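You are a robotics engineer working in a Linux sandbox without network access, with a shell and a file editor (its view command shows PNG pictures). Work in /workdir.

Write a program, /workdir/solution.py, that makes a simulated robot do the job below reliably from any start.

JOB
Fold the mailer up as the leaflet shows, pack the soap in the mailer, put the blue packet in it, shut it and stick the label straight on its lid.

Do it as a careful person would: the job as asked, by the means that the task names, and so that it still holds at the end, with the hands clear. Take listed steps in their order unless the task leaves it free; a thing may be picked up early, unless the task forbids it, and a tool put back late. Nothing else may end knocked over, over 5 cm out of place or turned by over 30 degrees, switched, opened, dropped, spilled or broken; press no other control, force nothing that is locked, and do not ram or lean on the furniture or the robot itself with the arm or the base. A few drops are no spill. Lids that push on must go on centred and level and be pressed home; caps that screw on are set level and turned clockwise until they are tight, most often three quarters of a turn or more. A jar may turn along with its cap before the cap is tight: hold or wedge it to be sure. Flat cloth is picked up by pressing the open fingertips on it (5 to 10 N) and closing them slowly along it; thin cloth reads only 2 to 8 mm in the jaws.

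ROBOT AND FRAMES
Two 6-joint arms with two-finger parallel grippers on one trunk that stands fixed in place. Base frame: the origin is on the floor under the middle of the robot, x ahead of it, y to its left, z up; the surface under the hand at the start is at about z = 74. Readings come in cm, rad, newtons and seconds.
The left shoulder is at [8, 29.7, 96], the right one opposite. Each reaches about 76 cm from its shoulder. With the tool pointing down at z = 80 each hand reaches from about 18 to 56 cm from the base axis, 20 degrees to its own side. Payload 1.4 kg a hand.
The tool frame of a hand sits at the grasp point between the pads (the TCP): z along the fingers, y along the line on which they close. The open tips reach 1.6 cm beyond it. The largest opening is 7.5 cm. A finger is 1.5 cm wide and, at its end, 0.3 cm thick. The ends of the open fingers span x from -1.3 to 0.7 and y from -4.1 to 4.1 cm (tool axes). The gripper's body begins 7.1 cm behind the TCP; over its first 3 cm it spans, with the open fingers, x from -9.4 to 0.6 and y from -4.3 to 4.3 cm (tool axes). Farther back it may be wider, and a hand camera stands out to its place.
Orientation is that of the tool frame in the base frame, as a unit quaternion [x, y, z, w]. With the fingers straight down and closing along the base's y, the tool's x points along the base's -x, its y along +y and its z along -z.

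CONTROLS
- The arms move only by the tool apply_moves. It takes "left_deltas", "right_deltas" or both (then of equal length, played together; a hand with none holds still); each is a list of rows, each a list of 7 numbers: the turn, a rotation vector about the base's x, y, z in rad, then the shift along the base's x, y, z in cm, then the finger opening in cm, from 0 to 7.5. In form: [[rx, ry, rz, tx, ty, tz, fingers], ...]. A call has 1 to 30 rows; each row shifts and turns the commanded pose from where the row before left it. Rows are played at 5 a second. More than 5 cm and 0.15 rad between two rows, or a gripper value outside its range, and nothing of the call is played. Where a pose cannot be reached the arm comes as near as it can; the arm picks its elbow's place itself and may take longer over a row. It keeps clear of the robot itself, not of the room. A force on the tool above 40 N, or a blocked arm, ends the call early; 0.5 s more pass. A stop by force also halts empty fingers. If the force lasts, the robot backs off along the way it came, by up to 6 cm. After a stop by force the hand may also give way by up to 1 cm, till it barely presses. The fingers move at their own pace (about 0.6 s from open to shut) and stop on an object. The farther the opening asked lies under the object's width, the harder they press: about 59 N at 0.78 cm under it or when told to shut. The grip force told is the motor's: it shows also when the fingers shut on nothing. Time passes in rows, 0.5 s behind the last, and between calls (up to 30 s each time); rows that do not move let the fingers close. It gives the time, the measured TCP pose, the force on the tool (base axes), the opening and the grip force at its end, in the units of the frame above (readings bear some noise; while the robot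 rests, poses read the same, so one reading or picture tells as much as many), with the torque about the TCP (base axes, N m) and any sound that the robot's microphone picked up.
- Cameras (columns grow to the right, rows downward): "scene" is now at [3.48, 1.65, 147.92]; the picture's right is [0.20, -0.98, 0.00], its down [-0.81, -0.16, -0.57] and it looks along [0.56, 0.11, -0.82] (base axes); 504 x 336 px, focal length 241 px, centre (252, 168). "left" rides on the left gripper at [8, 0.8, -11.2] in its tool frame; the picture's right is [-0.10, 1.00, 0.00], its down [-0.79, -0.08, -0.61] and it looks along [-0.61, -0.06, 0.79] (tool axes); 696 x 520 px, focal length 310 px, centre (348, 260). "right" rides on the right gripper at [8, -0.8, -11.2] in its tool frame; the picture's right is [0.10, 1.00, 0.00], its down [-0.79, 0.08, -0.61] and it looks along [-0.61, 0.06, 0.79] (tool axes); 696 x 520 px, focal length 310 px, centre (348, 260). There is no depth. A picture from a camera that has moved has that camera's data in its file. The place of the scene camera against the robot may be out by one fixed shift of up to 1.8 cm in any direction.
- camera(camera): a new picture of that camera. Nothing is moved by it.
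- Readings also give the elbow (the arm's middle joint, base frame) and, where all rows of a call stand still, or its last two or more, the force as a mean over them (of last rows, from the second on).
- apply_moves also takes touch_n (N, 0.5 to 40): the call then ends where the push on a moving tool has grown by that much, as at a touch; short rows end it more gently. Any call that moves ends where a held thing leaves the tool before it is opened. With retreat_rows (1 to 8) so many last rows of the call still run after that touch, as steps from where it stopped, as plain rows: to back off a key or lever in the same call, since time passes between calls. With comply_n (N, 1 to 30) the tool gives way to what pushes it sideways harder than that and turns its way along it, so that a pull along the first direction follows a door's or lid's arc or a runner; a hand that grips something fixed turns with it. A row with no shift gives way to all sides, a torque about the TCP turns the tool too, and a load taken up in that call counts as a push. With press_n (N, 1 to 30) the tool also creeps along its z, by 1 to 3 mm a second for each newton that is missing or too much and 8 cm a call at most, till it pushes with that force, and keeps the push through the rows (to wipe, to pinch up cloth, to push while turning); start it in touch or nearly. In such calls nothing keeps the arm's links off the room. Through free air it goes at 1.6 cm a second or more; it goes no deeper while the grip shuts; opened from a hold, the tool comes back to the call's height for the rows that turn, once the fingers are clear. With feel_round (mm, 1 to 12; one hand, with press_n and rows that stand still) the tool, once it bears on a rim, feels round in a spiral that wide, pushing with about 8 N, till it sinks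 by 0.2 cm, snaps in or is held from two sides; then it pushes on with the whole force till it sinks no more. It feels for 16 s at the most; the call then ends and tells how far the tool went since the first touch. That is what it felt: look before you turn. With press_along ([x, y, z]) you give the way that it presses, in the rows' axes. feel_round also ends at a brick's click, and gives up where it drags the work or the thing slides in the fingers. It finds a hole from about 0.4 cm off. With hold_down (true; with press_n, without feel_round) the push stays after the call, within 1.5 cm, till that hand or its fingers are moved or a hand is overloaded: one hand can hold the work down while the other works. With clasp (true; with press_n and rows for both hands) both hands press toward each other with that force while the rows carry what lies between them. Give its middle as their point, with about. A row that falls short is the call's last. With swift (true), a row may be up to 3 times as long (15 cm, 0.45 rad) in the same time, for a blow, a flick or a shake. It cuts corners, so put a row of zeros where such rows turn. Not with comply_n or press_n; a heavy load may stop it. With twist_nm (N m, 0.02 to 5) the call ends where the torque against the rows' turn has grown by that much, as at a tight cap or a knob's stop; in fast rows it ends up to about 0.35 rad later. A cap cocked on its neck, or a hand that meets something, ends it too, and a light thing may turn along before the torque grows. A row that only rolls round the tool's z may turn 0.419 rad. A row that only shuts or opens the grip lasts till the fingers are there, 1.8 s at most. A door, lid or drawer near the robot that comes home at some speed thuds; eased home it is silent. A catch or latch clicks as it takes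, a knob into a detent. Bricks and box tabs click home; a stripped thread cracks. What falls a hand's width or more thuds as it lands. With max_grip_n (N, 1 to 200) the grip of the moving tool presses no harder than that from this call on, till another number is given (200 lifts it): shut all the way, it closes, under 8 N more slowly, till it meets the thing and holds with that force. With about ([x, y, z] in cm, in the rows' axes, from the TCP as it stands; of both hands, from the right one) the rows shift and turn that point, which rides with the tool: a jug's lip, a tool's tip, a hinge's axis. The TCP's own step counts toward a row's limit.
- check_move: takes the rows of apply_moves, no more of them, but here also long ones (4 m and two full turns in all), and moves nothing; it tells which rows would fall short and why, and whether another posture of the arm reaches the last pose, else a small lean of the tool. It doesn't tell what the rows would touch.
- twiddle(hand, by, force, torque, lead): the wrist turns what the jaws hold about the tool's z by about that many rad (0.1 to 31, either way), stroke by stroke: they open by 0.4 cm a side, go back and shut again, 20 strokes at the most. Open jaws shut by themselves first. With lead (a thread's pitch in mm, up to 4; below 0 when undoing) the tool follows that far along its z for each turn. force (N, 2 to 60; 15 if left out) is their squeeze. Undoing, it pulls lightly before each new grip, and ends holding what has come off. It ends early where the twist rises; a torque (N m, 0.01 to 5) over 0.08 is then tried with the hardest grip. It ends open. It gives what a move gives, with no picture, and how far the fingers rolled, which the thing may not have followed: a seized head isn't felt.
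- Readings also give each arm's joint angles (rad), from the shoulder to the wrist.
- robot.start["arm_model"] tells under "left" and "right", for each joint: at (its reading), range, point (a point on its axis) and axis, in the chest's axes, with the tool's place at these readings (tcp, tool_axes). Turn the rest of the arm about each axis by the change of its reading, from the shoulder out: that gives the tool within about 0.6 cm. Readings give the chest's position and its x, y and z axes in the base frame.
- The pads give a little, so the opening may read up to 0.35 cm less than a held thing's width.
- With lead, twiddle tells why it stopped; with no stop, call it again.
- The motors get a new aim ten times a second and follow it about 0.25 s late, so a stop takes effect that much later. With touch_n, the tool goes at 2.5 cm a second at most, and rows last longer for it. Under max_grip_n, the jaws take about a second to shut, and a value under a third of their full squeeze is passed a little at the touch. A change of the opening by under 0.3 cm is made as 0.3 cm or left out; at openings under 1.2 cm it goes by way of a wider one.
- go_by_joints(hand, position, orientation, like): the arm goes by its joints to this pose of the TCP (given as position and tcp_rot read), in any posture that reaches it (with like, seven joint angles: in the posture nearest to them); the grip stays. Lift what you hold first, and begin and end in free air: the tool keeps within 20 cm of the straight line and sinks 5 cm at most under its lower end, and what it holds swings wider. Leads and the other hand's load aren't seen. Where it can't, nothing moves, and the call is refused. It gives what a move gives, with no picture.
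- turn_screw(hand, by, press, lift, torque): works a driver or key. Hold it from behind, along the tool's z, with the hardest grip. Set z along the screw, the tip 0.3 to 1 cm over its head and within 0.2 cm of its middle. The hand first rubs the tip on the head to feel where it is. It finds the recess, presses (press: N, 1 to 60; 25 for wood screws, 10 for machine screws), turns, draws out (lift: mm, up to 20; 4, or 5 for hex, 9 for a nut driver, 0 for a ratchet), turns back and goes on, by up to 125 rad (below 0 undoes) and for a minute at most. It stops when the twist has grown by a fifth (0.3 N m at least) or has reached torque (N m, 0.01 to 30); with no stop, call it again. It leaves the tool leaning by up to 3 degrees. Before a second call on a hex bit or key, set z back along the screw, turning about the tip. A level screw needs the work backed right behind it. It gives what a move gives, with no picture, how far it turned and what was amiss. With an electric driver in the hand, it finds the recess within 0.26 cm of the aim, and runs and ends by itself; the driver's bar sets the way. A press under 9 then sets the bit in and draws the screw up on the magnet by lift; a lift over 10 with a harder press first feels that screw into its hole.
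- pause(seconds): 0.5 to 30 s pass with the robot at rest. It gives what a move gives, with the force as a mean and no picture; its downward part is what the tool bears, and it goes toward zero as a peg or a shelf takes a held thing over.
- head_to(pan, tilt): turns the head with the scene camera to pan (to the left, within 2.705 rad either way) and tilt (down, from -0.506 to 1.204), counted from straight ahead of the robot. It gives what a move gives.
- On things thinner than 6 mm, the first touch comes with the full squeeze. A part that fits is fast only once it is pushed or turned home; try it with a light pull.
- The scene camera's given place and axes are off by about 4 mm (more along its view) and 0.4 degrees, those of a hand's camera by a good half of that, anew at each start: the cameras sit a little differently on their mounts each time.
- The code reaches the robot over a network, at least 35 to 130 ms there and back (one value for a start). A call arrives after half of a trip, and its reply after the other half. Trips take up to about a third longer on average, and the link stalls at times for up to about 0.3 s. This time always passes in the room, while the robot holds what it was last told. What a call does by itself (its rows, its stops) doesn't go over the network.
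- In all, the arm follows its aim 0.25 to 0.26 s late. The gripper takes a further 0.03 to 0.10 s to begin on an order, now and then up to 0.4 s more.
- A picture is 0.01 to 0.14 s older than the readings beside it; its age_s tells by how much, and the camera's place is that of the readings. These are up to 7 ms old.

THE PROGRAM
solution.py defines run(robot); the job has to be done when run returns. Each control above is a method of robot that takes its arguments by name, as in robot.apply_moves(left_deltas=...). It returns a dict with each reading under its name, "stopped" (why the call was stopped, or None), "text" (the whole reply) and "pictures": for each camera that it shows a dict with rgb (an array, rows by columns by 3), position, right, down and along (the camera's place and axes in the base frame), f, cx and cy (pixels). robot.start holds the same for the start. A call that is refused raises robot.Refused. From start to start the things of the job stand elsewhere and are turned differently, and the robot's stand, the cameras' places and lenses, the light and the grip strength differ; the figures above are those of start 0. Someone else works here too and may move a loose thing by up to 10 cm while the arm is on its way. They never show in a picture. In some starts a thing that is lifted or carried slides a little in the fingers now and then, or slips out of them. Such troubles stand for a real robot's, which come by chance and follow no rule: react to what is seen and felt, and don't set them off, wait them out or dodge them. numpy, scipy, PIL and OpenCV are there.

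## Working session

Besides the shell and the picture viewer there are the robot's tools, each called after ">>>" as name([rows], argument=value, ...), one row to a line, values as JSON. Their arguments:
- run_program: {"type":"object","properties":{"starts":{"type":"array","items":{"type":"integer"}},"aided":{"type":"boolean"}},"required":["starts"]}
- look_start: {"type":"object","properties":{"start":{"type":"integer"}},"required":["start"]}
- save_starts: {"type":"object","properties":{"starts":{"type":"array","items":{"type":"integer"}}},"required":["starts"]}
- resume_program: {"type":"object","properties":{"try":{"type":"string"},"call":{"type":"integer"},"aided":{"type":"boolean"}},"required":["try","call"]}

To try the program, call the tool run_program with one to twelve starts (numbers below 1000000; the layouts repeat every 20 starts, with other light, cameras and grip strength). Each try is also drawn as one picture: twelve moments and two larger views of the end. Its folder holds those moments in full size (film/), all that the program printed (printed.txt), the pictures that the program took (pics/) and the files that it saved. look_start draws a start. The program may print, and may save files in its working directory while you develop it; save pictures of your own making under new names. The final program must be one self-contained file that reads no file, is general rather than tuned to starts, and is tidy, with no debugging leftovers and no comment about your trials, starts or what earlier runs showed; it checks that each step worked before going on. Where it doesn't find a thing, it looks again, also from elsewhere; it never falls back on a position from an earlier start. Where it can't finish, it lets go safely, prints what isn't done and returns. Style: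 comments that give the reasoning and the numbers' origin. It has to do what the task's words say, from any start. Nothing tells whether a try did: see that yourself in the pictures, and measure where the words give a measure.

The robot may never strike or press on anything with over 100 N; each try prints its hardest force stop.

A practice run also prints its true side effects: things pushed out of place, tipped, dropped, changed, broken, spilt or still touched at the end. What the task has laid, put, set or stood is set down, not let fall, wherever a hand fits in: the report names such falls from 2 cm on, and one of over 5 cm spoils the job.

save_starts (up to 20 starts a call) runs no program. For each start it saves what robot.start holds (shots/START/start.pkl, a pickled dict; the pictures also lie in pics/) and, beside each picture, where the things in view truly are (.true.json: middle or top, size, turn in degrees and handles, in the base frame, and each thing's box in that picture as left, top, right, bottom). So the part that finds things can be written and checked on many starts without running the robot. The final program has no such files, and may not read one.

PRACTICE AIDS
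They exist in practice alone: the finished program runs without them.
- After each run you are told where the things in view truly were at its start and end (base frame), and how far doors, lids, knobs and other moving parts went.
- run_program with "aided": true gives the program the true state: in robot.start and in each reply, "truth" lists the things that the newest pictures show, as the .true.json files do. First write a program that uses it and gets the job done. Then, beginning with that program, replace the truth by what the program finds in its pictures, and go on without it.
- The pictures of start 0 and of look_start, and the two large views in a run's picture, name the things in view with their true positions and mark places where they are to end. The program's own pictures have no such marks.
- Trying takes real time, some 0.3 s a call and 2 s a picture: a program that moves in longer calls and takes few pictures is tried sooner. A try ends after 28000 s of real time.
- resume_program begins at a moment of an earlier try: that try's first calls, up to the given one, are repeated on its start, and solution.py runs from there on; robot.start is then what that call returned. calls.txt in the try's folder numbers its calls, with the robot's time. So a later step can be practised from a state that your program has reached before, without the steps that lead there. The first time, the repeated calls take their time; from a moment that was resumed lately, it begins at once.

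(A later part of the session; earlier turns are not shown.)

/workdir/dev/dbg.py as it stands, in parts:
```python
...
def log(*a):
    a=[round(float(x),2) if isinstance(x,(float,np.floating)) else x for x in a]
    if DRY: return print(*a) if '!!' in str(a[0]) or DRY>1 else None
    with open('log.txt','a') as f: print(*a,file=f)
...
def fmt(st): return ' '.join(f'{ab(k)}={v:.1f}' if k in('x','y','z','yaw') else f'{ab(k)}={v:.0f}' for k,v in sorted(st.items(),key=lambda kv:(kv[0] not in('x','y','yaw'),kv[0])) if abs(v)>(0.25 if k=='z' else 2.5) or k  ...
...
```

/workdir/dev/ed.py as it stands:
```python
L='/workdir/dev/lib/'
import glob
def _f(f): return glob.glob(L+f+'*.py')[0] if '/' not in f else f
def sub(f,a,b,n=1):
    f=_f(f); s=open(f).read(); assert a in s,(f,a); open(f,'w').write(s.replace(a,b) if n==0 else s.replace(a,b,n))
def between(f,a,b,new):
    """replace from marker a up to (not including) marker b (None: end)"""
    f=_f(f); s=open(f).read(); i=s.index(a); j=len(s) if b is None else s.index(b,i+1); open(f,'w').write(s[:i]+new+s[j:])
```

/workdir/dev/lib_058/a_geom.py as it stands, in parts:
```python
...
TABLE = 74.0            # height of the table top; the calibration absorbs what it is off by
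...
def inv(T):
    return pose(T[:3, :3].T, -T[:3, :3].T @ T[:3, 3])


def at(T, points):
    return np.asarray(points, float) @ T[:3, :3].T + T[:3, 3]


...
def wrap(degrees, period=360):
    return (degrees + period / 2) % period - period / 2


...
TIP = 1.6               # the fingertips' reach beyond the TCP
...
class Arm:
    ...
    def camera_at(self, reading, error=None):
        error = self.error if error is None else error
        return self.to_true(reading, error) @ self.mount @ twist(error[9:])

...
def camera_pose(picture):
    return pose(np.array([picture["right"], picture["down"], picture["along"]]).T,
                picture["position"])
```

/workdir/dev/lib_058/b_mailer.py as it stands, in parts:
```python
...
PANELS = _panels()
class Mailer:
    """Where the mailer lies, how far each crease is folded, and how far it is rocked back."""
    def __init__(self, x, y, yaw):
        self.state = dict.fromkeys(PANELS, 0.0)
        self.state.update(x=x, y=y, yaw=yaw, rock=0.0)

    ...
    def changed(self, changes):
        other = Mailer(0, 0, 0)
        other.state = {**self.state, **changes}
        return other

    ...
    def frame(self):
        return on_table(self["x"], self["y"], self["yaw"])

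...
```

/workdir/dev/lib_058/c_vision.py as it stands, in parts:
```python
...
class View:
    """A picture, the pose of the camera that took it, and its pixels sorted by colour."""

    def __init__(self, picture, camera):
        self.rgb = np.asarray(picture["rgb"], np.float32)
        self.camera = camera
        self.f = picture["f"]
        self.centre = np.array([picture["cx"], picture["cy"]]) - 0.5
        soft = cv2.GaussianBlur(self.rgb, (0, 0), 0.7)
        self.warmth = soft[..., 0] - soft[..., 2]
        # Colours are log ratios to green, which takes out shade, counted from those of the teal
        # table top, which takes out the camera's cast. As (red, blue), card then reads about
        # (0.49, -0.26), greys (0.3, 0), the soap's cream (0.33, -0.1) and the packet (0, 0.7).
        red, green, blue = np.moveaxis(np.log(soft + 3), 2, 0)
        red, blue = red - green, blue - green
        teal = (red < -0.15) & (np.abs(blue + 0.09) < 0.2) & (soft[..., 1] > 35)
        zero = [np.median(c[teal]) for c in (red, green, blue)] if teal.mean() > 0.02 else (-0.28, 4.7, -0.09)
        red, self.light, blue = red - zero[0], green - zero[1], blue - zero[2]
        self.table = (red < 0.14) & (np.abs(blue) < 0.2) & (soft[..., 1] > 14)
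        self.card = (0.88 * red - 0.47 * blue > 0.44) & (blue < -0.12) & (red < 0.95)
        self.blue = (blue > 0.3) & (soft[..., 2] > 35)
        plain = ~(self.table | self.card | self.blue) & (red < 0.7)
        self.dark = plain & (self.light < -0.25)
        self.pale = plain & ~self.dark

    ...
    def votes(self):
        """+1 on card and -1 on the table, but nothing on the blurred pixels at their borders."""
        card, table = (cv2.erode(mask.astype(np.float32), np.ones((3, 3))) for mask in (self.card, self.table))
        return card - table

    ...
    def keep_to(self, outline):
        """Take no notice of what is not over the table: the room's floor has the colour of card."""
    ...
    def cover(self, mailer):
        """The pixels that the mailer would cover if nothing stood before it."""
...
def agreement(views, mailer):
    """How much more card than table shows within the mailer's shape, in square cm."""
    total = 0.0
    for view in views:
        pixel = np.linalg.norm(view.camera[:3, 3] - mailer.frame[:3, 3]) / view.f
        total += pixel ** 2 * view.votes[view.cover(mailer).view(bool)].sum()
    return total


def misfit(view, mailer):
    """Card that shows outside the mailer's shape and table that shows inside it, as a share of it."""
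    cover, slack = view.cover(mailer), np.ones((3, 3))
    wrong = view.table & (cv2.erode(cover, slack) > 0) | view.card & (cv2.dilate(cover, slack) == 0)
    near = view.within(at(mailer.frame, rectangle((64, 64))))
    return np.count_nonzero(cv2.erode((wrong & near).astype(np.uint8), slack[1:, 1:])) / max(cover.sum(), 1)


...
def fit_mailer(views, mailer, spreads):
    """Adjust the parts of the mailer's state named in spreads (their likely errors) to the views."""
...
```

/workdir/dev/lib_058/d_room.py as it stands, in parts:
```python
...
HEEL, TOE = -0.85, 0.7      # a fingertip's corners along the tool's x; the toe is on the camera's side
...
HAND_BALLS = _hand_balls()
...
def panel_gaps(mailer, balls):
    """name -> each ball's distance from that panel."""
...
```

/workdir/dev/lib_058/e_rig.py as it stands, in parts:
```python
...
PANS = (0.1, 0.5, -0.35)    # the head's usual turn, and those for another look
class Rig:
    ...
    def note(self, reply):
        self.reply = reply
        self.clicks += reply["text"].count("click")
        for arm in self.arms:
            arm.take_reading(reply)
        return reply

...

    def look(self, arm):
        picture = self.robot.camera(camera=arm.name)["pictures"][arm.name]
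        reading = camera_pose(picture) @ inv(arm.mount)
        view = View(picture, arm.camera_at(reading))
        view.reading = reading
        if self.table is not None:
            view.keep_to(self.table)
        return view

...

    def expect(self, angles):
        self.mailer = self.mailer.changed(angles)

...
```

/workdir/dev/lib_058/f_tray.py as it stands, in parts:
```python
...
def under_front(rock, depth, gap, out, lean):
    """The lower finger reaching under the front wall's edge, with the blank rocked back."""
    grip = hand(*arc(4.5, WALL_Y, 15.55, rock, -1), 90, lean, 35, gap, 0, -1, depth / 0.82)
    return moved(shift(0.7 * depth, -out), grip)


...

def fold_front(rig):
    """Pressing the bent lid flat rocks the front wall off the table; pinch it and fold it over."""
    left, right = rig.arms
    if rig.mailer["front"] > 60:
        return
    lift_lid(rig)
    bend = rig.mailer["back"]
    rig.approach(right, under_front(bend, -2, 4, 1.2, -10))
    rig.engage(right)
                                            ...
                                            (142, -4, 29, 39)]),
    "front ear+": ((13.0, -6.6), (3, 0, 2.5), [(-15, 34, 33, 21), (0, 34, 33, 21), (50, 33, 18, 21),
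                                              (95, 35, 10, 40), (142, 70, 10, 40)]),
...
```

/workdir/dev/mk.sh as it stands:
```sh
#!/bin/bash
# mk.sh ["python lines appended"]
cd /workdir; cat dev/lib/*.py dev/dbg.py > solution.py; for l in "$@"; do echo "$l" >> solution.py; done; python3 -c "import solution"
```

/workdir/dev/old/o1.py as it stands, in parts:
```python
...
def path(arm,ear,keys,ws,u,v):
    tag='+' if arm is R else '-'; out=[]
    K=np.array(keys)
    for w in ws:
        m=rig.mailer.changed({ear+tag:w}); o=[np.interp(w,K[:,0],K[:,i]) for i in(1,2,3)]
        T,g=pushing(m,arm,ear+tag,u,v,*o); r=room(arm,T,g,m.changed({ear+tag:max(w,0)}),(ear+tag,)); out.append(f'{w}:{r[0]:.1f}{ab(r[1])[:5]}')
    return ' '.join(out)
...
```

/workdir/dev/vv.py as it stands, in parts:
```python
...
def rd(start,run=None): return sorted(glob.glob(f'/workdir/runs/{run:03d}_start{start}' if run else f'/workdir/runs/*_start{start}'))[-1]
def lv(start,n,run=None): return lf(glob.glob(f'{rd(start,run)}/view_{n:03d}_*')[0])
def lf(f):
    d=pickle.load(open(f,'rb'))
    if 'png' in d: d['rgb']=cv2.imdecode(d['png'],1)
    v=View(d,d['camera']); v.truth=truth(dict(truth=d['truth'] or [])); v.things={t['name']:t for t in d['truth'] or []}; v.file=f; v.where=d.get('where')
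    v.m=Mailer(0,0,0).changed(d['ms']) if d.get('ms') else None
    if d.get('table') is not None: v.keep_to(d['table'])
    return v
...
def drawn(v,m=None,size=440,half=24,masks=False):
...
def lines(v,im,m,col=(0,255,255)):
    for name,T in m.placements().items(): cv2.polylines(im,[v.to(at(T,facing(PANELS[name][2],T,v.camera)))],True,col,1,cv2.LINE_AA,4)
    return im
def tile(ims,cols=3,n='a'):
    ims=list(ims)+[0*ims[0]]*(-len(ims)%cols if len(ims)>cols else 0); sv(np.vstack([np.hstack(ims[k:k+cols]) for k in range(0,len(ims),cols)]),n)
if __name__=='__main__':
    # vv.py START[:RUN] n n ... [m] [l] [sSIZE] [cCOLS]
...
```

```bash
cd /workdir && cat > /tmp/e.py <<'EOF'
import sys; sys.path.insert(0,'/workdir/dev')
from ed import *
sub('c_','''    def __init__(self, picture, camera):
        self.rgb = np.asarray(picture["rgb"], np.float32)
        self.camera = camera
        self.f = picture["f"]
''','''    def __init__(self, picture, camera, subject):
        self.rgb = np.asarray(picture["rgb"], np.float32)
        self.camera = camera
        self.f = picture["f"]
        self.pixel = np.linalg.norm(camera[:3, 3] - subject) / self.f       # its size at the subject
''')
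between('c_','    total = 0.0\n    for view in views:','def misfit','''    return sum(view.pixel ** 2 * view.votes[view.cover(mailer).view(bool)].sum() for view in views)


''')
between('e_','    def look(self, arm):','    def expect','''    def view(self, picture, camera):
        view = View(picture, camera, self.mailer.frame[:3, 3] if self.mailer else (40, 0, TABLE))
        if self.table is not None:
            view.keep_to(self.table)
        return view

    def look(self, arm):
        picture = self.robot.camera(camera=arm.name)["pictures"][arm.name]
        reading = camera_pose(picture) @ inv(arm.mount)
        view = self.view(picture, arm.camera_at(reading))
        view.reading = reading
        return view

    def overview(self, pan=PANS[0]):
        if pan != self.pan:
            self.note(self.robot.head_to(pan=pan, tilt=1.05))
            self.pan = pan
        picture = self.robot.camera(camera="scene")["pictures"]["scene"]
        return self.view(picture, camera_pose(picture) @ self.scene_fix)

''')
sub('/workdir/dev/vv.py',"v=View(d,d['camera'])","v=View(d,d['camera'],(d['ms']['x'],d['ms']['y'],74) if d.get('ms') else (40,0,74))")
EOF
python3 /tmp/e.py && dev/mk.sh && cat > dev/t6.py <<'EOF'
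import sys; sys.path.insert(0,'/workdir/dev')
from vv import *
from multiprocessing import Pool
def one(a):
    run,s,line=a
    tags=line.split()[2].split(',')
    if len(tags)<2: return
    vs=[lv(s,int(t[:-1]),run) for t in tags]; t=vs[0].truth
    if 'x' not in t or len(t)<12: return
    m=vs[0].m.changed({k:v for k,v in t.items() if k in PANELS})
    if t['tilt']>3:
        if 'fold_front' not in line: return
        m=m.changed(dict(rock=t['tilt']))
    sp=dict(x=1.,y=1.,yaw=4.)
    f0=fit_mailer(vs[:1],m,sp); fb=fit_mailer(vs,m,sp); out=f'{s} {line.split()[1]:16s} scene-truth {f0["x"]-t["x"]:5.2f} {f0["y"]-t["y"]:5.2f} {wrap(f0["yaw"]-t["yaw"]):4.1f} all {fb["x"]-f0["x"]:5.2f} {fb["y"]-f0["y"]:5.2f}'
    for v,tag in zip(vs[1:],tags[1:]):
        f=fit_mailer([v],fb,dict(x=.4,y=.4,yaw=1)); out+=f' | {tag} {f["x"]-fb["x"]:5.2f} {f["y"]-fb["y"]:5.2f} {f["yaw"]-fb["yaw"]:4.1f}'
    return out
if __name__=='__main__':
    run=int(sys.argv[1])
    jobs=[(run,int(s),l) for s in sys.argv[2:] for l in open(rd(int(s),run)+'/log.txt') if l.startswith('   SEE')]
    for o in Pool(4).map(one,jobs):
        if o: print(o)
EOF
nproc; OMP_NUM_THREADS=1 python3 dev/t6.py 58 37 24
```

```text
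2
37 drag:21          scene-truth -1.12  0.03 -0.2 all  0.05  0.04 | 78r  0.00  0.00 -0.0
37 slide_blank:4    scene-truth -1.11 -0.02 -0.3 all -0.05  0.11 | 83r -0.01  0.02 -0.0
37 drag:21          scene-truth -1.11 -0.00 -0.2 all -0.15  0.15 | 88l  0.08  0.09  0.3 | 89r  0.03 -0.18  0.4
37 slide_blank:4    scene-truth -1.12  0.02 -0.2 all -0.10  0.18 | 94l  0.02  0.03  0.1 | 95r  0.17 -0.33  0.2
37 lift_lid:10      scene-truth -1.12  0.03 -0.2 all -0.32  0.37 | 101r -0.20  0.20  0.3
37 lift_lid:27      scene-truth -1.08  0.04 -0.1 all -0.10  0.00 | 115r -0.56  0.67  0.1
37 lift_lid:10      scene-truth -1.10  0.03 -0.2 all -0.29  0.39 | 127r -0.18  0.21  0.1
37 lift_lid:27      scene-truth -1.10  0.03 -0.0 all -0.31  0.21 | 141r -0.17  0.17  0.1
37 fold_front:15    scene-truth -1.39 -0.23  0.3 all -0.05  0.15 | 148l -0.01  0.03 -0.1 | 149r -0.08 -0.21 -0.1
24 drag:21          scene-truth  0.65  0.64  0.6 all -0.07  0.02 | 48l  0.07  0.07  0.1 | 49r -0.01 -0.05  0.1
24 slide_blank:4    scene-truth  0.74  0.62  0.7 all -0.15 -0.03 | 54l  0.06 -0.15  0.0 | 55r -0.03  0.05  0.0
24 drag:21          scene-truth  0.78  0.59  0.6 all -0.12 -0.01 | 59l  0.03  0.07  0.2 | 60r  0.02 -0.13  0.3
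24 slide_blank:4    scene-truth  0.75  0.57  0.7 all -0.13 -0.03 | 65l  0.05 -0.06  0.1 | 66r -0.11  0.00  0.5
24 lift_lid:10      scene-truth  0.75  0.56  0.7 all -0.18  0.03 | 73r -0.41  0.66  0.5
24 lift_lid:27      scene-truth  0.77  0.63  0.7 all -0.27 -0.02 | 87r -0.33  0.51  0.4
24 fold_front:15    scene-truth  0.25  0.43  1.0 all -0.01 -0.09 | 94l  0.01 -0.01  0.0 | 95r -0.19  0.11 -0.1
24 fold_front:38    scene-truth  0.33  0.63  1.1 all  0.04  0.13 | 115r  0.02  0.08 -0.1
24 take_front:2     scene-truth  0.77  0.65  0.6 all -0.45  0.05 | 133r -0.01  0.23  0.1
24 fold_flap:6      scene-truth  0.63  0.76  0.7 all -0.09 -0.01 | 142l -0.01  0.01 -0.0 | 143r -0.13 -0.16 -0.3
24 fold_flap:16     scene-truth  0.66  0.76  0.6 all -0.17  0.13 | 149l  0.01  0.02  0.0 | 150r -0.03 -0.19  0.2
24 fold_flap:6      scene-truth  0.65  0.80  0.6 all -0.32 -0.03 | 153l -0.18  0.00 -0.4 | 154r  0.12 -0.07 -0.6
24 fold_flap:16     scene-truth  0.66  0.76  0.7 all  0.02  0.08 | 160l  0.02  0.00  0.0 | 161r -0.36 -0.05 -0.4
24 take_front:2     scene-truth  0.72  0.69  0.7 all  0.02  0.14 | 165l -0.00  0.00 -0.0 | 166r -0.48  0.32 -0.1
24 take_front:2     scene-truth  0.78  0.67  0.6 all -0.37 -0.21 | 169l  0.15 -0.11 -0.5 | 170r -0.09  0.53  0.4
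24 fold_flap:6      scene-truth  0.56  0.67  1.0 all -0.05 -0.30 | 179l -0.20  0.41 -0.9 | 180r  0.11 -0.01 -0.4
24 fold_flap:16     scene-truth  0.56  0.66  1.0 all -0.05 -0.15 | 186l -0.25  0.29 -1.2 | 187r  0.18 -0.02 -0.2
24 fold_flap:6      scene-truth  0.57  0.68  1.0 all -0.19  0.04 | 190l -0.10  0.08 -0.8 | 191r -0.12 -0.02  0.3
24 fold_flap:16     scene-truth  0.55  0.69  1.0 all -0.02 -0.16 | 197l -0.16  0.07 -0.5 | 198r  0.07  0.02 -0.2
24 see_side:2       scene-truth  0.55  0.69  1.0 all -0.01 -0.15 | 200l -0.13  0.05 -0.3 | 201r  0.06  0.02 -0.2
24 raise_side:10    scene-truth  0.54  0.50  1.2 all -0.09 -0.15 | 207l -0.06  0.02 -0.3 | 208r -0.01 -0.09  0.0
24 see_side:2       scene-truth  0.63  0.42  1.1 all -0.27  0.35 | 215l -0.19 -0.39 -1.8 | 216r -0.01  0.02 -0.1
24 take_lid:4       scene-truth  0.73  0.45  1.1 all -0.33  0.33 | 220l -0.00 -0.44 -0.5 | 221r  0.02  0.03  0.0
24 take_lid:4       scene-truth  0.73  0.53  1.1 all -0.32  0.23 | 224l -0.01 -0.09 -0.1 | 225r  0.01  0.01  0.1
24 see_side:2       scene-truth  0.68  0.56  0.9 all -0.16  0.60 | 252l -0.00  0.06  0.1 | 253r  0.08 -0.55  0.1
24 raise_side:10    scene-truth  0.83  0.62  0.9 all -0.17  0.11 | 257l -0.08  0.14 -0.2 | 258r  0.14 -0.24 -0.3
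24 see_side:2       scene-truth  0.81  0.78  0.9 all -0.06 -0.41 | 265l  0.08 -0.10  0.8 | 266r -0.18  0.10  1.4
24 pack:9           scene-truth  0.76  0.74  1.3 all -0.26  0.00 | 300l -0.10 -0.55 -0.9
24 pack:9           scene-truth  0.83  0.55  1.1 all -0.13 -0.02 | 323l -0.22 -0.02 -0.9
24 take_lid:4       scene-truth  0.83  0.48  1.1 all -0.11  0.14 | 331l -0.13  0.02 -0.7
24 take_lid:4       scene-truth  0.86  0.59  1.1 all  0.03  0.02 | 335l  0.10  0.01  0.7
24 fold_flap:6      scene-truth  0.86  0.58  1.2 all -0.15 -0.15 | 342l -0.10 -0.04  0.1 | 343r -0.00  0.17 -0.0
24 fold_flap:16     scene-truth  0.83  0.54  0.5 all -0.17 -0.06 | 357l -0.05 -0.10 -0.3 | 358r -0.09  0.10  1.3
24 fold_flap:6      scene-truth  0.79  0.57  0.6 all -0.07 -0.17 | 361l -0.07 -0.03  0.4 | 362r  0.23  0.04  0.6
24 take_lid:4       scene-truth  0.80  0.54  0.4 all -0.15 -0.00 | 401l -0.05  0.00  0.3
24 fold_flap:6      scene-truth  0.77  0.49  0.2 all -0.02 -0.07 | 410l -0.15 -0.00  0.3 | 411r  0.14  0.09  1.0
24 take_front:2     scene-truth  0.81  0.52  0.1 all -0.10  0.05 | 434l -0.02  0.00  0.2 | 435r  0.40  0.09  0.8
24 take_front:2     scene-truth  0.80  0.94  0.2 all -0.15 -0.24 | 438l -0.00 -0.09 -0.3 | 439r -0.06 -0.02  0.5
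24 fold_flap:6      scene-truth  0.80  0.90 -0.1 all -0.17 -0.21 | 448l -0.05 -0.15  0.5 | 449r -0.24  0.06  1.4
24 fold_flap:16     scene-truth  0.66  0.95  1.1 all  0.01 -0.18 | 463l  0.01 -0.18 -0.6 | 464r -0.33  0.04  2.0
24 shut_lid:4       scene-truth  0.79  0.86  1.0 all -0.07 -0.10 | 470r -0.19 -0.12  1.2
```

```bash
cd /workdir && cat > dev/t5.py <<'EOF'
import sys; sys.path.insert(0,'/workdir/dev')
from vv import *
ims=[]
for s,ns in ((37,(147,148,149)),(24,(93,94,95))):
    vs=[lv(s,n,58) for n in ns]; m=fit_mailer(vs,vs[0].m,dict(x=1.,y=1.,yaw=4.,back=6.,rock=6.)); print(fmt(m.state),fmt(vs[0].truth))
    for v in vs:
        im=drawn(v,size=520); lines(v,im,m)
        for g in (under_front(m['rock'], 0.8, 4, 1.2, -10), under_front(m['rock'], 2.7, 3.8, 0.2, -20)):
            T=m.frame@g[0]
            for f in (1,-1): cv2.polylines(im,[v.to(at(T,[[HEEL,f*g[1]/2,TIP],[TOE,f*g[1]/2,TIP]]))],False,(255,0,0),2,cv2.LINE_AA,4)
        ims.append(im)
tile(ims,3)
for rock,true in ((24,24),(20,20),(18,20),(18,18)):
    for g in (under_front(rock, 0.8, 4, 1.2, -10), under_front(rock, 2.7, 3.8, 0.2, -20)):
        m=Mailer(0,0,0).changed(dict(rock=true,back=true)); T=m.frame@g[0]
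        hb=np.c_[at(T,HAND_BALLS[:,:3]+np.outer(HAND_BALLS[:,4],[0,g[1]/2,0])),HAND_BALLS[:,3]]
        G=panel_gaps(m,hb); print(rock,true,[(k,f,round(G[k][HAND_BALLS[:,4]==f].min(),2)) for k in('front','front ear+') for f in(1,-1)])
EOF
python3 dev/t5.py; grep -h -A3 "SEE fold_front:15" runs/05[5-8]*/log.txt | grep -v "^--" | grep -v "fold_front:1[89]" | cut -c1-150
```

```text
x=28.4 y=13.2 yaw=-51.7 back=18 rock=18 x=29.8 y=13.3 yaw=-52.0 back=20 tilt=20 z=1.9
x=34.6 y=9.0 yaw=-64.0 back=22 rock=23 x=34.4 y=8.7 yaw=-65.0 back=23 tilt=24 z=2.0
24 24 [('front', 1, np.float64(1.16)), ('front', -1, np.float64(0.73)), ('front ear+', 1, np.float64(2.21)), ('front ear+', -1, np.float64(3.49))]
24 24 [('front', 1, np.float64(0.14)), ('front', -1, np.float64(0.3)), ('front ear+', 1, np.float64(1.07)), ('front ear+', -1, np.float64(3.11))]
20 20 [('front', 1, np.float64(1.16)), ('front', -1, np.float64(0.53)), ('front ear+', 1, np.float64(2.23)), ('front ear+', -1, np.float64(3.4))]
20 20 [('front', 1, np.float64(0.14)), ('front', -1, np.float64(-0.02)), ('front ear+', 1, np.float64(1.08)), ('front ear+', -1, np.float64(2.96))]
18 20 [('front', 1, np.float64(1.42)), ('front', -1, np.float64(-0.01)), ('front ear+', 1, np.float64(2.2)), ('front ear+', -1, np.float64(3.08))]
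18 20 [('front', 1, np.float64(0.48)), ('front', -1, np.float64(-0.23)), ('front ear+', 1, np.float64(1.07)), ('front ear+', -1, np.float64(2.63))]
18 18 [('front', 1, np.float64(1.16)), ('front', -1, np.float64(0.43)), ('front ear+', 1, np.float64(2.24)), ('front ear+', -1, np.float64(3.35))]
18 18 [('front', 1, np.float64(0.14)), ('front', -1, np.float64(-0.16)), ('front ear+', 1, np.float64(1.08)), ('front ear+', -1, np.float64(2.89))]
   SEE fold_front:15 187s,188l,189r x=33.9(+1.2) y=5.3(-0.4) yaw=-66(-0.6) back=21(-2) rock=22(-2) mis=0.000 0s |
262 fold_front:17 move R | tilt=21 back=22
   SEE fold_front:15 160s,161l,162r x=33.6(-0.2) y=5.3(-0.3) yaw=-66(-0.1) back=22(-1) rock=23(-1) mis=0.000 0s |
243 fold_front:17 move R |
   SEE fold_front:15 119s,120l,121r x=34.4(-0.9) y=5.2(-0.1) yaw=-63(-0.4) back=22(-2) rock=23(-1) mis=0.011 0s |
223 fold_front:17 move R |
   SEE fold_front:15 222s,223l,224r x=32.7(-1.2) y=7.2(+0.3) yaw=-54(+1.4) back=21(-2) rock=22(-2) mis=0.021 0s |
406 fold_front:17 move R |
   SEE fold_front:15 98s,99l,100r x=34.5(+1.1) y=5.2(-0.4) yaw=-65(-0.8) back=23(-1) rock=23(-1) mis=0.000 0s |
196 fold_front:17 move R |
   SEE fold_front:15 110s,111l,112r x=33.4(-0.3) y=5.3(-0.3) yaw=-61(-0.8) back=24(-1) rock=24(-1) mis=0.000 0s |
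209 fold_front:17 move R |
   SEE fold_front:15 114s,115l,116r x=35.0(-0.9) y=4.9(-0.1) yaw=-60(-0.5) back=22(-1) rock=23(-1) mis=0.010 0s |
214 fold_front:17 move R |
   SEE fold_front:15 93s,94l,95r x=34.6(+0.2) y=9.1(+0.4) yaw=-64(+1.0) back=22(-1) rock=23(-1) mis=0.001 1s |
189 fold_front:17 move R |
   SEE fold_front:15 192s,193l,194r x=33.6(-1.1) y=5.3(+0.4) yaw=-58(-0.2) back=23(-1) rock=24(-0) mis=0.000 1s |
330 fold_front:17 move R |
   SEE fold_front:15 169s,170l,171r x=32.1(-1.4) y=4.8(-0.0) yaw=-66(-0.6) back=23(-1) rock=24(-1) mis=0.006 1s | y=4.8
321 fold_front:17 move R |
   SEE fold_front:15 161s,162l,163r x=33.5(-0.9) y=5.5(-0.1) yaw=-64(-0.2) back=24(-1) rock=25(+0) mis=0.009 1s |
290 fold_front:17 move R g3.96 |
   SEE fold_front:15 147s,148l,149r x=28.4(-1.4) y=13.2(-0.1) yaw=-52(+0.3) back=18(-2) rock=18(-2) mis=0.008 1s |
302 fold_front:17 move R e-0.3,-0.6,-0.5 | tilt=12 z=1.1 front=2 back=12
```

View /workdir/v/a.png

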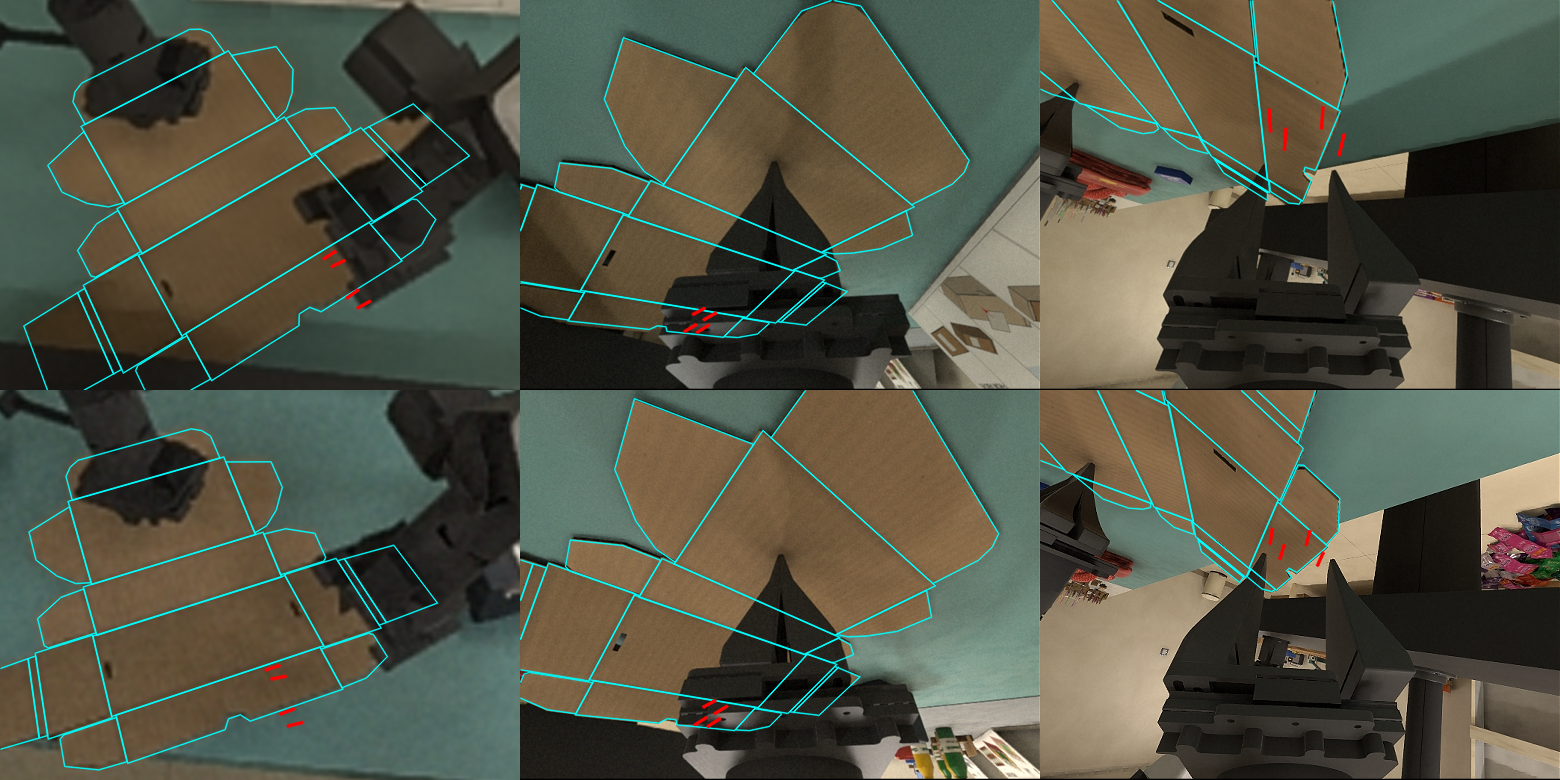

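```bash
cd /workdir; grep -h "lift_lid:20 \|lift_lid:22 \|lift_lid:24 " runs/05[6-8]*/log.txt | cut -c1-100 | paste - - - | cut -c1-230
```

```text
319 lift_lid:20 move L |	330 lift_lid:22 move L |	335 lift_lid:24 move L |
370 lift_lid:20 move L |	380 lift_lid:22 move L e-0.1,0.5,-0.3 | back=59 lid=12	385 lift_lid:24 move L | back=25 lid=1
164 lift_lid:20 move L e-0.3,1.2,-0.6 F1,4,-0 | back=24 lid=12	175 lift_lid:22 move L e0.1,0.5,-0.4 | back=59 lid=12	180 lift_lid:24 move L | back=25 lid=1
176 lift_lid:20 move L e-0.5,1.1,-0.5 | back=25 lid=12	186 lift_lid:22 move L e-0.1,0.5,-0.4 | back=60 lid=11	191 lift_lid:24 move L | back=25 lid=1
184 lift_lid:20 move L e-0.5,1.3,-0.5 F1,5,-0 | back=24 lid=12	194 lift_lid:22 move L e0.1,0.7,-0.4 | back=59 lid=12	199 lift_lid:24 move L | back=24 lid=1
150 lift_lid:20 move L e-0.3,1.2,-0.5 | back=24 lid=12	161 lift_lid:22 move L e0.1,0.6,-0.3 | back=59 lid=11	165 lift_lid:24 move L | back=23 lid=0
289 lift_lid:20 move L e-0.7,1.5,-0.5 F1,4,-2 | back=24 lid=12	300 lift_lid:22 move L e-0.0,0.7,-0.4 | back=60 lid=12	304 lift_lid:24 move L | back=24 lid=1
279 lift_lid:20 move L e-0.5,1.3,-0.6 | back=25 lid=12	289 lift_lid:22 move L e0.1,0.5,-0.5 | back=60 lid=12	294 lift_lid:24 move L | back=25 lid=1
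253 lift_lid:20 move L e-0.4,1.5,-0.4 | back=24 lid=12	264 lift_lid:22 move L e-0.1,0.5,-0.4 | back=61 lid=11	269 lift_lid:24 move L | back=25 lid=1
207 lift_lid:20 move L |	218 lift_lid:22 move L |	222 lift_lid:24 move L |
264 lift_lid:20 move L | back=3	275 lift_lid:22 move L e0.2,0.6,-0.2 | tuck=2 back=57 lid=12	280 lift_lid:24 move L | back=22 lid=0
```

```bash
cd /workdir && dev/lg 31 8-10 190 58 | head -90
```

```text
STEP 8 packing the soap call 350 t=649 real=1251
   SEE pack:3 351s x=39.2(-0.1) y=3.5(-0.2) yaw=-90(+1.0) lid=-1 mis=0.000 0s |
   FIND goods soap 352s 0.28 None |
   FIND goods soap 353s 0.62 [ 30.   36.2 134.5] |
   FIND goods soap 355l 0.73 [ 29.2  36.6 134.5] |
   FIND goods soap 357l 0.74 [ 29.2  36.7 135.5] |
665 pick_up:24 follow L g5.28 |
666 pick_up:28 go L g5.28 | soap=29.8,36.3,78.4,135,0
672 pack:8 travel L g5.28 | soap=39.4,1,82.4,91,1
   SEE pack:9 365s,366l x=38.9(-0.4) y=3.6(-0.1) yaw=-89(+1.3) lid=-4(-5) mis=0.000 0s |
673 pack:10 travel L g5.28 |
678 set_down:6 feel L g5.26 | soap=39.4,1,75.2,91,0
679 set_down:6 feel L g5.26 |
   FIND goods soap 372l 0.59 [38.9  0.8 90. ] |
DONE x=39.3 y=3.9 yaw=-89.9 back=89 be+=90 be-=90 front=88 fe+=90 fe-=90 inner+=100 inner-=100 rim+=80 rim-=80 side+=90 side-=88
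STEP 9 packing the blue packet call 372 t=681 real=1295
   SEE pack:3 374s x=39.2(-0.1) y=3.6(-0.1) yaw=-90(-0.1) lid=-1 mis=0.000 0s |
   FIND goods packet 375s 0.02 None |
   FIND goods packet 376s 0.69 [50.7 37.6 -3. ] |
   FIND goods packet 378l 0.88 [50.  38.2  0. ] |
   FIND goods packet 380l 0.86 [50.  38.3  0. ] |
705 pick_up:24 follow L g5.96 |
706 pick_up:28 go L g5.96 | packet=50.6,37,78.1,-1,0
713 pack:8 travel L g5.96 | x=39.7 y=3.4 yaw=-93 lid=-1 soap=39.5,0.8,75.2,88,0 packet=39.7,8.2,82.6,179,1
   SEE pack:9 388s,389l x=39.2(-0.5) y=3.3(-0.1) yaw=-92(+1.0) lid=-4(-3) mis=0.000 0s |
715 pack:10 travel L g5.96 |
718 set_down:6 feel L g5.96 | inner-=98 packet=40.1,7.8,77.6,177,1
719 set_down:6 feel L g5.96 |
720 set_down:7 follow L | x=40.1 yaw=-96 packet=40.1,7.7,75.1,177,0
   FIND goods packet 395l 0.73 [ 39.7   7.5 176. ] |
DONE x=40.1 y=3.4 yaw=-95.9 back=89 be+=90 be-=90 front=88 fe+=90 fe-=90 inner+=100 inner-=98 rim+=80 rim-=80 side+=90 side-=88
STEP 10 folding the right wing and the tuck flap call 395 t=722 real=1354
   SEE take_lid:4 396s,397l x=39.6(-0.5) y=3.4(-0.2) yaw=-95(+0.6) mis=0.000 0s |
   SEE take_lid:4 400s,401l x=39.9(-0.2) y=3.5(-0.1) yaw=-96(+0.2) mis=0.001 0s |
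737 take_lid:8 pinch L g0.23 | soap=39.9,1,75.2,85,0
738 take_lid:9 move L e-0.1,0.1,0.6 F-1,1,7 g0.23 |
   SEE fold_flap:6 407s,408l,409r x=40.0(-0.2) y=3.4(-0.1) yaw=-96(-0.6) mis=0.001 1s |
748 fold_flap:12 push tip11.9,5.3,10.4 hold6.3,5.1,9.4 piv-0.2,5.3,15.4 R e0.5,-0.0,0.2 | wing+=8
749 fold_flap:12 push tip11.9,4.2,10.5 hold6.3,5.0,9.4 piv-0.1,4.9,15.4 R e0.9,-0.2,0.3 | yaw=-98 wing+=17 soap=39.4,1.1,75.3,83,0 packet=40,7.8,75.2,174,0
750 fold_flap:12 push tip11.7,3.8,10.5 hold6.3,5.0,9.4 piv-0.1,4.9,15.4 R e1.0,-0.2,0.4 F4,-1,-1 | wing+=24
751 fold_flap:12 push tip11.0,2.7,10.7 hold6.3,5.0,9.4 piv-0.1,4.9,15.4 R e0.9,-0.2,0.6 F5,-0,-1 | wing+=44
752 fold_flap:12 push tip10.3,1.6,10.5 hold6.3,5.0,9.4 piv-0.1,4.9,15.4 R e0.6,-0.3,0.4 | wing+=63
753 fold_flap:12 push tip9.3,1.1,10.1 hold6.2,5.0,9.4 piv-0.1,5.0,15.4 R e0.1,-0.6,-0.1 | wing+=80
754 fold_flap:12 push tip7.7,1.1,10.2 hold6.2,5.0,9.4 piv-0.2,5.1,15.4 R e-0.2,-0.6,-0.1 | wing+=103
756 fold_flap:12 push tip6.3,1.9,10.1 hold6.2,5.0,9.4 piv-0.1,5.2,15.4 R e-0.2,-0.5,-0.3 | wing+=126
757 fold_flap:12 push tip5.3,2.6,10.2 hold6.3,5.0,9.4 piv-0.1,5.2,15.4 R e-0.3,-0.4,-0.2 | yaw=-96 wing+=143 soap=39.8,0.9,75.3,85,0
763 fold_flap:13 wait | packet=40.1,7.6,75.1,177,0
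767 fold_flap:14 move R | wing+=84
   SEE fold_flap:16 422s,423l,424r x=39.8(-0.4) y=3.3(-0.1) yaw=-95(+0.6) wing+=84(+0) mis=0.002 1s |
   SEE fold_flap:6 426s,427l,428r x=40.2(+0.1) y=3.2(-0.2) yaw=-95(+1.5) mis=0.003 1s |
775 fold_flap:12 push tip3.1,5.6,19.6 hold6.2,5.0,9.5 piv-0.1,5.0,15.4 R e0.6,-0.2,0.4 | tuck=5
776 fold_flap:12 push tip3.1,5.3,19.6 hold6.2,5.0,9.5 piv-0.1,4.9,15.4 R e0.7,-0.3,0.5 |
777 fold_flap:12 push tip3.1,4.3,19.8 hold6.2,4.9,9.4 piv-0.0,4.4,15.4 R e1.3,-0.4,1.1 F6,-1,2 | x=39.7 yaw=-99 lid=1 soap=39.3,1.1,75.2,82,0 packet=39.9,7.8,75.1,173,0
778 fold_flap:12 push tip3.1,4.1,19.8 hold6.2,4.9,9.4 piv-0.0,4.3,15.4 R e1.6,-0.4,1.4 F7,0,0 |
778 fold_flap:12 push tip3.1,3.9,19.8 hold6.1,4.8,9.5 piv0.1,4.2,15.4 R e1.7,-0.5,1.5 F7,-2,0 |
779 fold_flap:12 push tip3.1,3.6,19.8 hold6.1,4.8,9.5 piv0.0,4.0,15.4 R e2.6,-0.6,2.4 F8,-3,5 | y=3.8 soap=38.9,1.2,75.2,80,0
780 fold_flap:12 push tip3.0,3.0,19.7 hold6.1,4.8,9.5 piv0.0,3.7,15.4 R e2.9,-0.6,2.7 F8,-3,5 | yaw=-103 packet=39.8,7.9,75.1,170,0
781 fold_flap:12 push tip3.0,3.0,19.7 hold6.1,4.8,9.5 piv0.0,3.6,15.4 R e3.0,-0.5,2.9 F9,-3,5 | x=39.4 wing-=2
782 fold_flap:12 push tip3.0,2.9,19.5 hold6.1,4.8,9.4 piv0.0,3.6,15.4 R e3.6,-0.6,3.7 F5,-7,13 |
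783 fold_flap:12 push tip3.0,2.9,19.6 hold6.1,4.8,9.4 piv0.0,3.6,15.4 R e3.6,-0.6,3.7 F6,-7,12 |
784 fold_flap:12 push tip3.0,2.9,19.5 hold6.1,4.8,9.4 piv0.0,3.6,15.4 R e3.6,-0.7,3.7 F4,-8,12 |
785 fold_flap:12 push tip3.0,3.1,19.2 hold6.1,4.8,9.4 piv-0.1,3.8,15.4 R e4.1,-0.7,4.4 F0,-10,19 |
786 fold_flap:12 push tip2.9,3.2,19.2 hold6.1,4.9,9.4 piv-0.1,3.9,15.4 R e4.1,-0.7,4.4 F-1,-10,19 |
786 fold_flap:12 push tip2.9,3.2,19.2 hold6.1,4.9,9.4 piv-0.1,3.9,15.4 R e4.1,-0.7,4.4 F1,-12,19 |
787 fold_flap:12 push tip2.9,4.0,18.8 hold6.2,5.0,9.4 piv-0.1,4.4,15.4 R e4.8,-0.7,5.2 F-2,-12,23 | x=39.8 yaw=-100 soap=39.3,1.2,75.3,81,0 packet=40.1,7.9,75.2,173,0
788 fold_flap:12 push tip2.9,4.0,18.8 hold6.2,5.0,9.4 piv-0.1,4.5,15.4 R e4.9,-0.7,5.2 F-3,-12,22 |
789 fold_flap:12 push tip2.9,4.0,18.8 hold6.2,5.0,9.4 piv-0.1,4.5,15.4 R e4.9,-0.7,5.2 F-2,-12,22 |
790 fold_flap:12 push tip2.9,5.3,18.5 hold6.3,5.1,9.4 piv-0.2,4.8,15.4 R e5.7,-0.7,6.0 F-2,-14,25 | tuck=-6
790 fold_flap:12 push tip2.9,5.3,18.5 hold6.3,5.1,9.4 piv-0.2,4.8,15.4 R e5.7,-0.8,6.0 F-1,-15,26 |
791 fold_flap:12 push tip2.8,5.4,18.5 hold6.3,5.1,9.4 piv-0.3,4.8,15.4 R e5.8,-0.8,6.0 F-2,-14,25 |
792 fold_flap:12 push tip2.6,6.4,18.3 hold6.5,5.2,9.4 piv-0.6,5.4,15.4 R e6.1,-0.6,6.6 F-5,-15,29 | x=40.4 yaw=-95 soap=40,1.2,75.3,86,0 packet=40.3,7.9,75.2,177,0
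793 fold_flap:12 push tip2.6,6.6,18.4 hold6.5,5.2,9.4 piv-0.6,5.5,15.4 R e6.2,-0.4,6.7 F-5,-12,28 |
794 fold_flap:12 push tip2.6,6.6,18.4 hold6.5,5.2,9.4 piv-0.6,5.5,15.4 R e6.2,-0.2,6.7 F-3,-12,28 |
803 fold_flap:14 move R | x=39.9 y=3.4 yaw=-98 tuck=1 soap=39.3,0.7,75.2,83,0 packet=39.9,7.4,75.1,175,0
   SEE fold_flap:16 455s,456l,457r x=39.7(-0.2) y=3.5(+0.1) yaw=-98(-0.3) tuck=0(-1) mis=0.008 1s |
!! TROUBLE 10 the tuck did not stay folded ['fold_flaps', 'fold_flap'] x=39.9 y=3.4 yaw=-97.8 back=89 be+=90 be-=90 front=88 fe+=90 fe-=90 inner+=100 inner-=98 rim+=80 rim-=80 side+=90 side-
810 let_go:11 follow L e0.1,0.4,-0.7 |
STEP 10 folding the right wing and the tuck flap call 462 t=825 real=1625
   SEE take_lid:4 463s x=39.8(-0.1) y=3.1(-0.2) yaw=-97(-0.1) mis=0.000 0s |
   SEE take_lid:4 465s,466l x=39.5(-0.4) y=3.2(-0.1) yaw=-97(+0.2) mis=0.000 0s |
837 take_lid:8 pinch L g0.23 |
838 take_lid:9 move L e0.0,-0.0,0.7 F0,1,8 g0.23 |
   SEE fold_flap:6 472s,473l,474r x=39.8(-0.1) y=3.3(-0.0) yaw=-96(+1.8) mis=0.001 0s |
847 fold_flap:12 push tip3.0,5.4,19.7 hold6.3,5.1,9.5 piv0.1,4.9,15.4 R e0.4,-0.0,0.4 | tuck=5
848 fold_flap:12 push tip3.0,4.6,19.7 hold6.2,5.0,9.5 piv0.2,4.5,15.4 R e1.3,-0.1,1.0 F5,-0,2 | x=39.4 yaw=-101 soap=38.7,0.9,75.2,80,0 packet=39.6,7.6,75.1,172,0
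849 fold_flap:12 push tip3.0,4.1,19.7 hold6.2,4.9,9.5 piv0.3,4.2,15.4 R e1.6,-0.2,1.3 F7,-1,1 |
850 fold_flap:12 push tip3.0,4.0,19.7 hold6.2,4.9,9.5 piv0.3,4.2,15.4 R e1.8,-0.3,1.4 F7,-1,3 |
851 fold_flap:12 push tip3.0,3.5,19.7 hold6.2,4.8,9.5 piv0.3,3.9,15.4 R e2.6,-0.3,2.3 F9,-2,3 | x=39.0 y=3.7 yaw=-104 soap=38.2,1.1,75.2,77,0
852 fold_flap:12 push tip3.0,3.1,19.7 hold6.1,4.8,9.5 piv0.4,3.6,15.4 R e2.9,-0.3,2.6 F8,-3,7 | packet=39.4,7.8,75.1,168,0
853 fold_flap:12 push tip3.0,3.1,19.7 hold6.1,4.7,9.5 piv0.4,3.6,15.4 R e3.1,-0.3,2.8 F9,-4,6 |
```

```bash
cd /workdir && for s in 22 23 34; do echo == $s; dev/lg $s 10-10 120 57 2>/dev/null | grep -v "wing+=" | head -24 | tail -19; done; grep -n "def lid_grip" -A3 dev/lib_057/*.py
```

```text
== 22
== 23
== 34
592 fold_flap:5 approach R e0.0,0.0,0.4 |
   SEE fold_flap:6 332s,333l,334r x=39.4(-0.6) y=1.9(-0.2) yaw=-92(+0.3) lid=-2(-2) mis=0.035 0s |
610 fold_flap:13 wait | soap=40.1,-1.5,75.3,92,0
   SEE fold_flap:6 352s,353l,354r x=39.4(-0.6) y=1.8(-0.2) yaw=-93(+0.1) lid=-3(-4) mis=0.000 0s |
621 fold_flap:12 push R e0.4,-0.0,0.3 | tuck=4
622 fold_flap:12 push R e0.9,-0.1,0.8 F4,1,-1 | tuck=9
623 fold_flap:12 push R e1.1,-0.2,1.1 F4,-0,2 |
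623 fold_flap:12 push R e1.2,-0.2,1.1 F5,-0,2 | tuck=12
624 fold_flap:12 push R e1.6,-0.2,1.7 | tuck=20
625 fold_flap:12 push R e1.7,-0.2,1.9 F4,-2,5 | tuck=24
626 fold_flap:12 push R e1.7,-0.2,1.9 F3,-3,4 | tuck=27
627 fold_flap:12 push R e1.9,-0.1,2.4 F0,-4,7 | tuck=33
627 fold_flap:12 push R e1.6,0.2,2.0 F1,-1,7 | tuck=44
628 fold_flap:12 push R e1.3,0.4,1.7 F1,-0,5 | tuck=47
629 fold_flap:12 push R e1.6,0.6,2.3 F1,-0,7 |
630 fold_flap:12 push R e1.9,0.9,2.5 F2,0,6 |
630 fold_flap:12 push R e2.1,1.0,2.6 F4,2,4 |
631 fold_flap:12 push R e2.4,1.2,3.2 F2,-1,8 | tuck=54
632 fold_flap:12 push R e2.7,1.3,3.3 F5,0,7 |
dev/lib_057/g_pack.py:117:def lid_grip(gap=0, out=0):
dev/lib_057/g_pack.py-118-    """The fingers round the upright lid, coming from the side across the flat wing."""
dev/lib_057/g_pack.py-119-    return hand(6.3 + out, WALL_Y, 9.3 + 0.5 * out, 90, 0, 72, gap)
dev/lib_057/g_pack.py-120-
```

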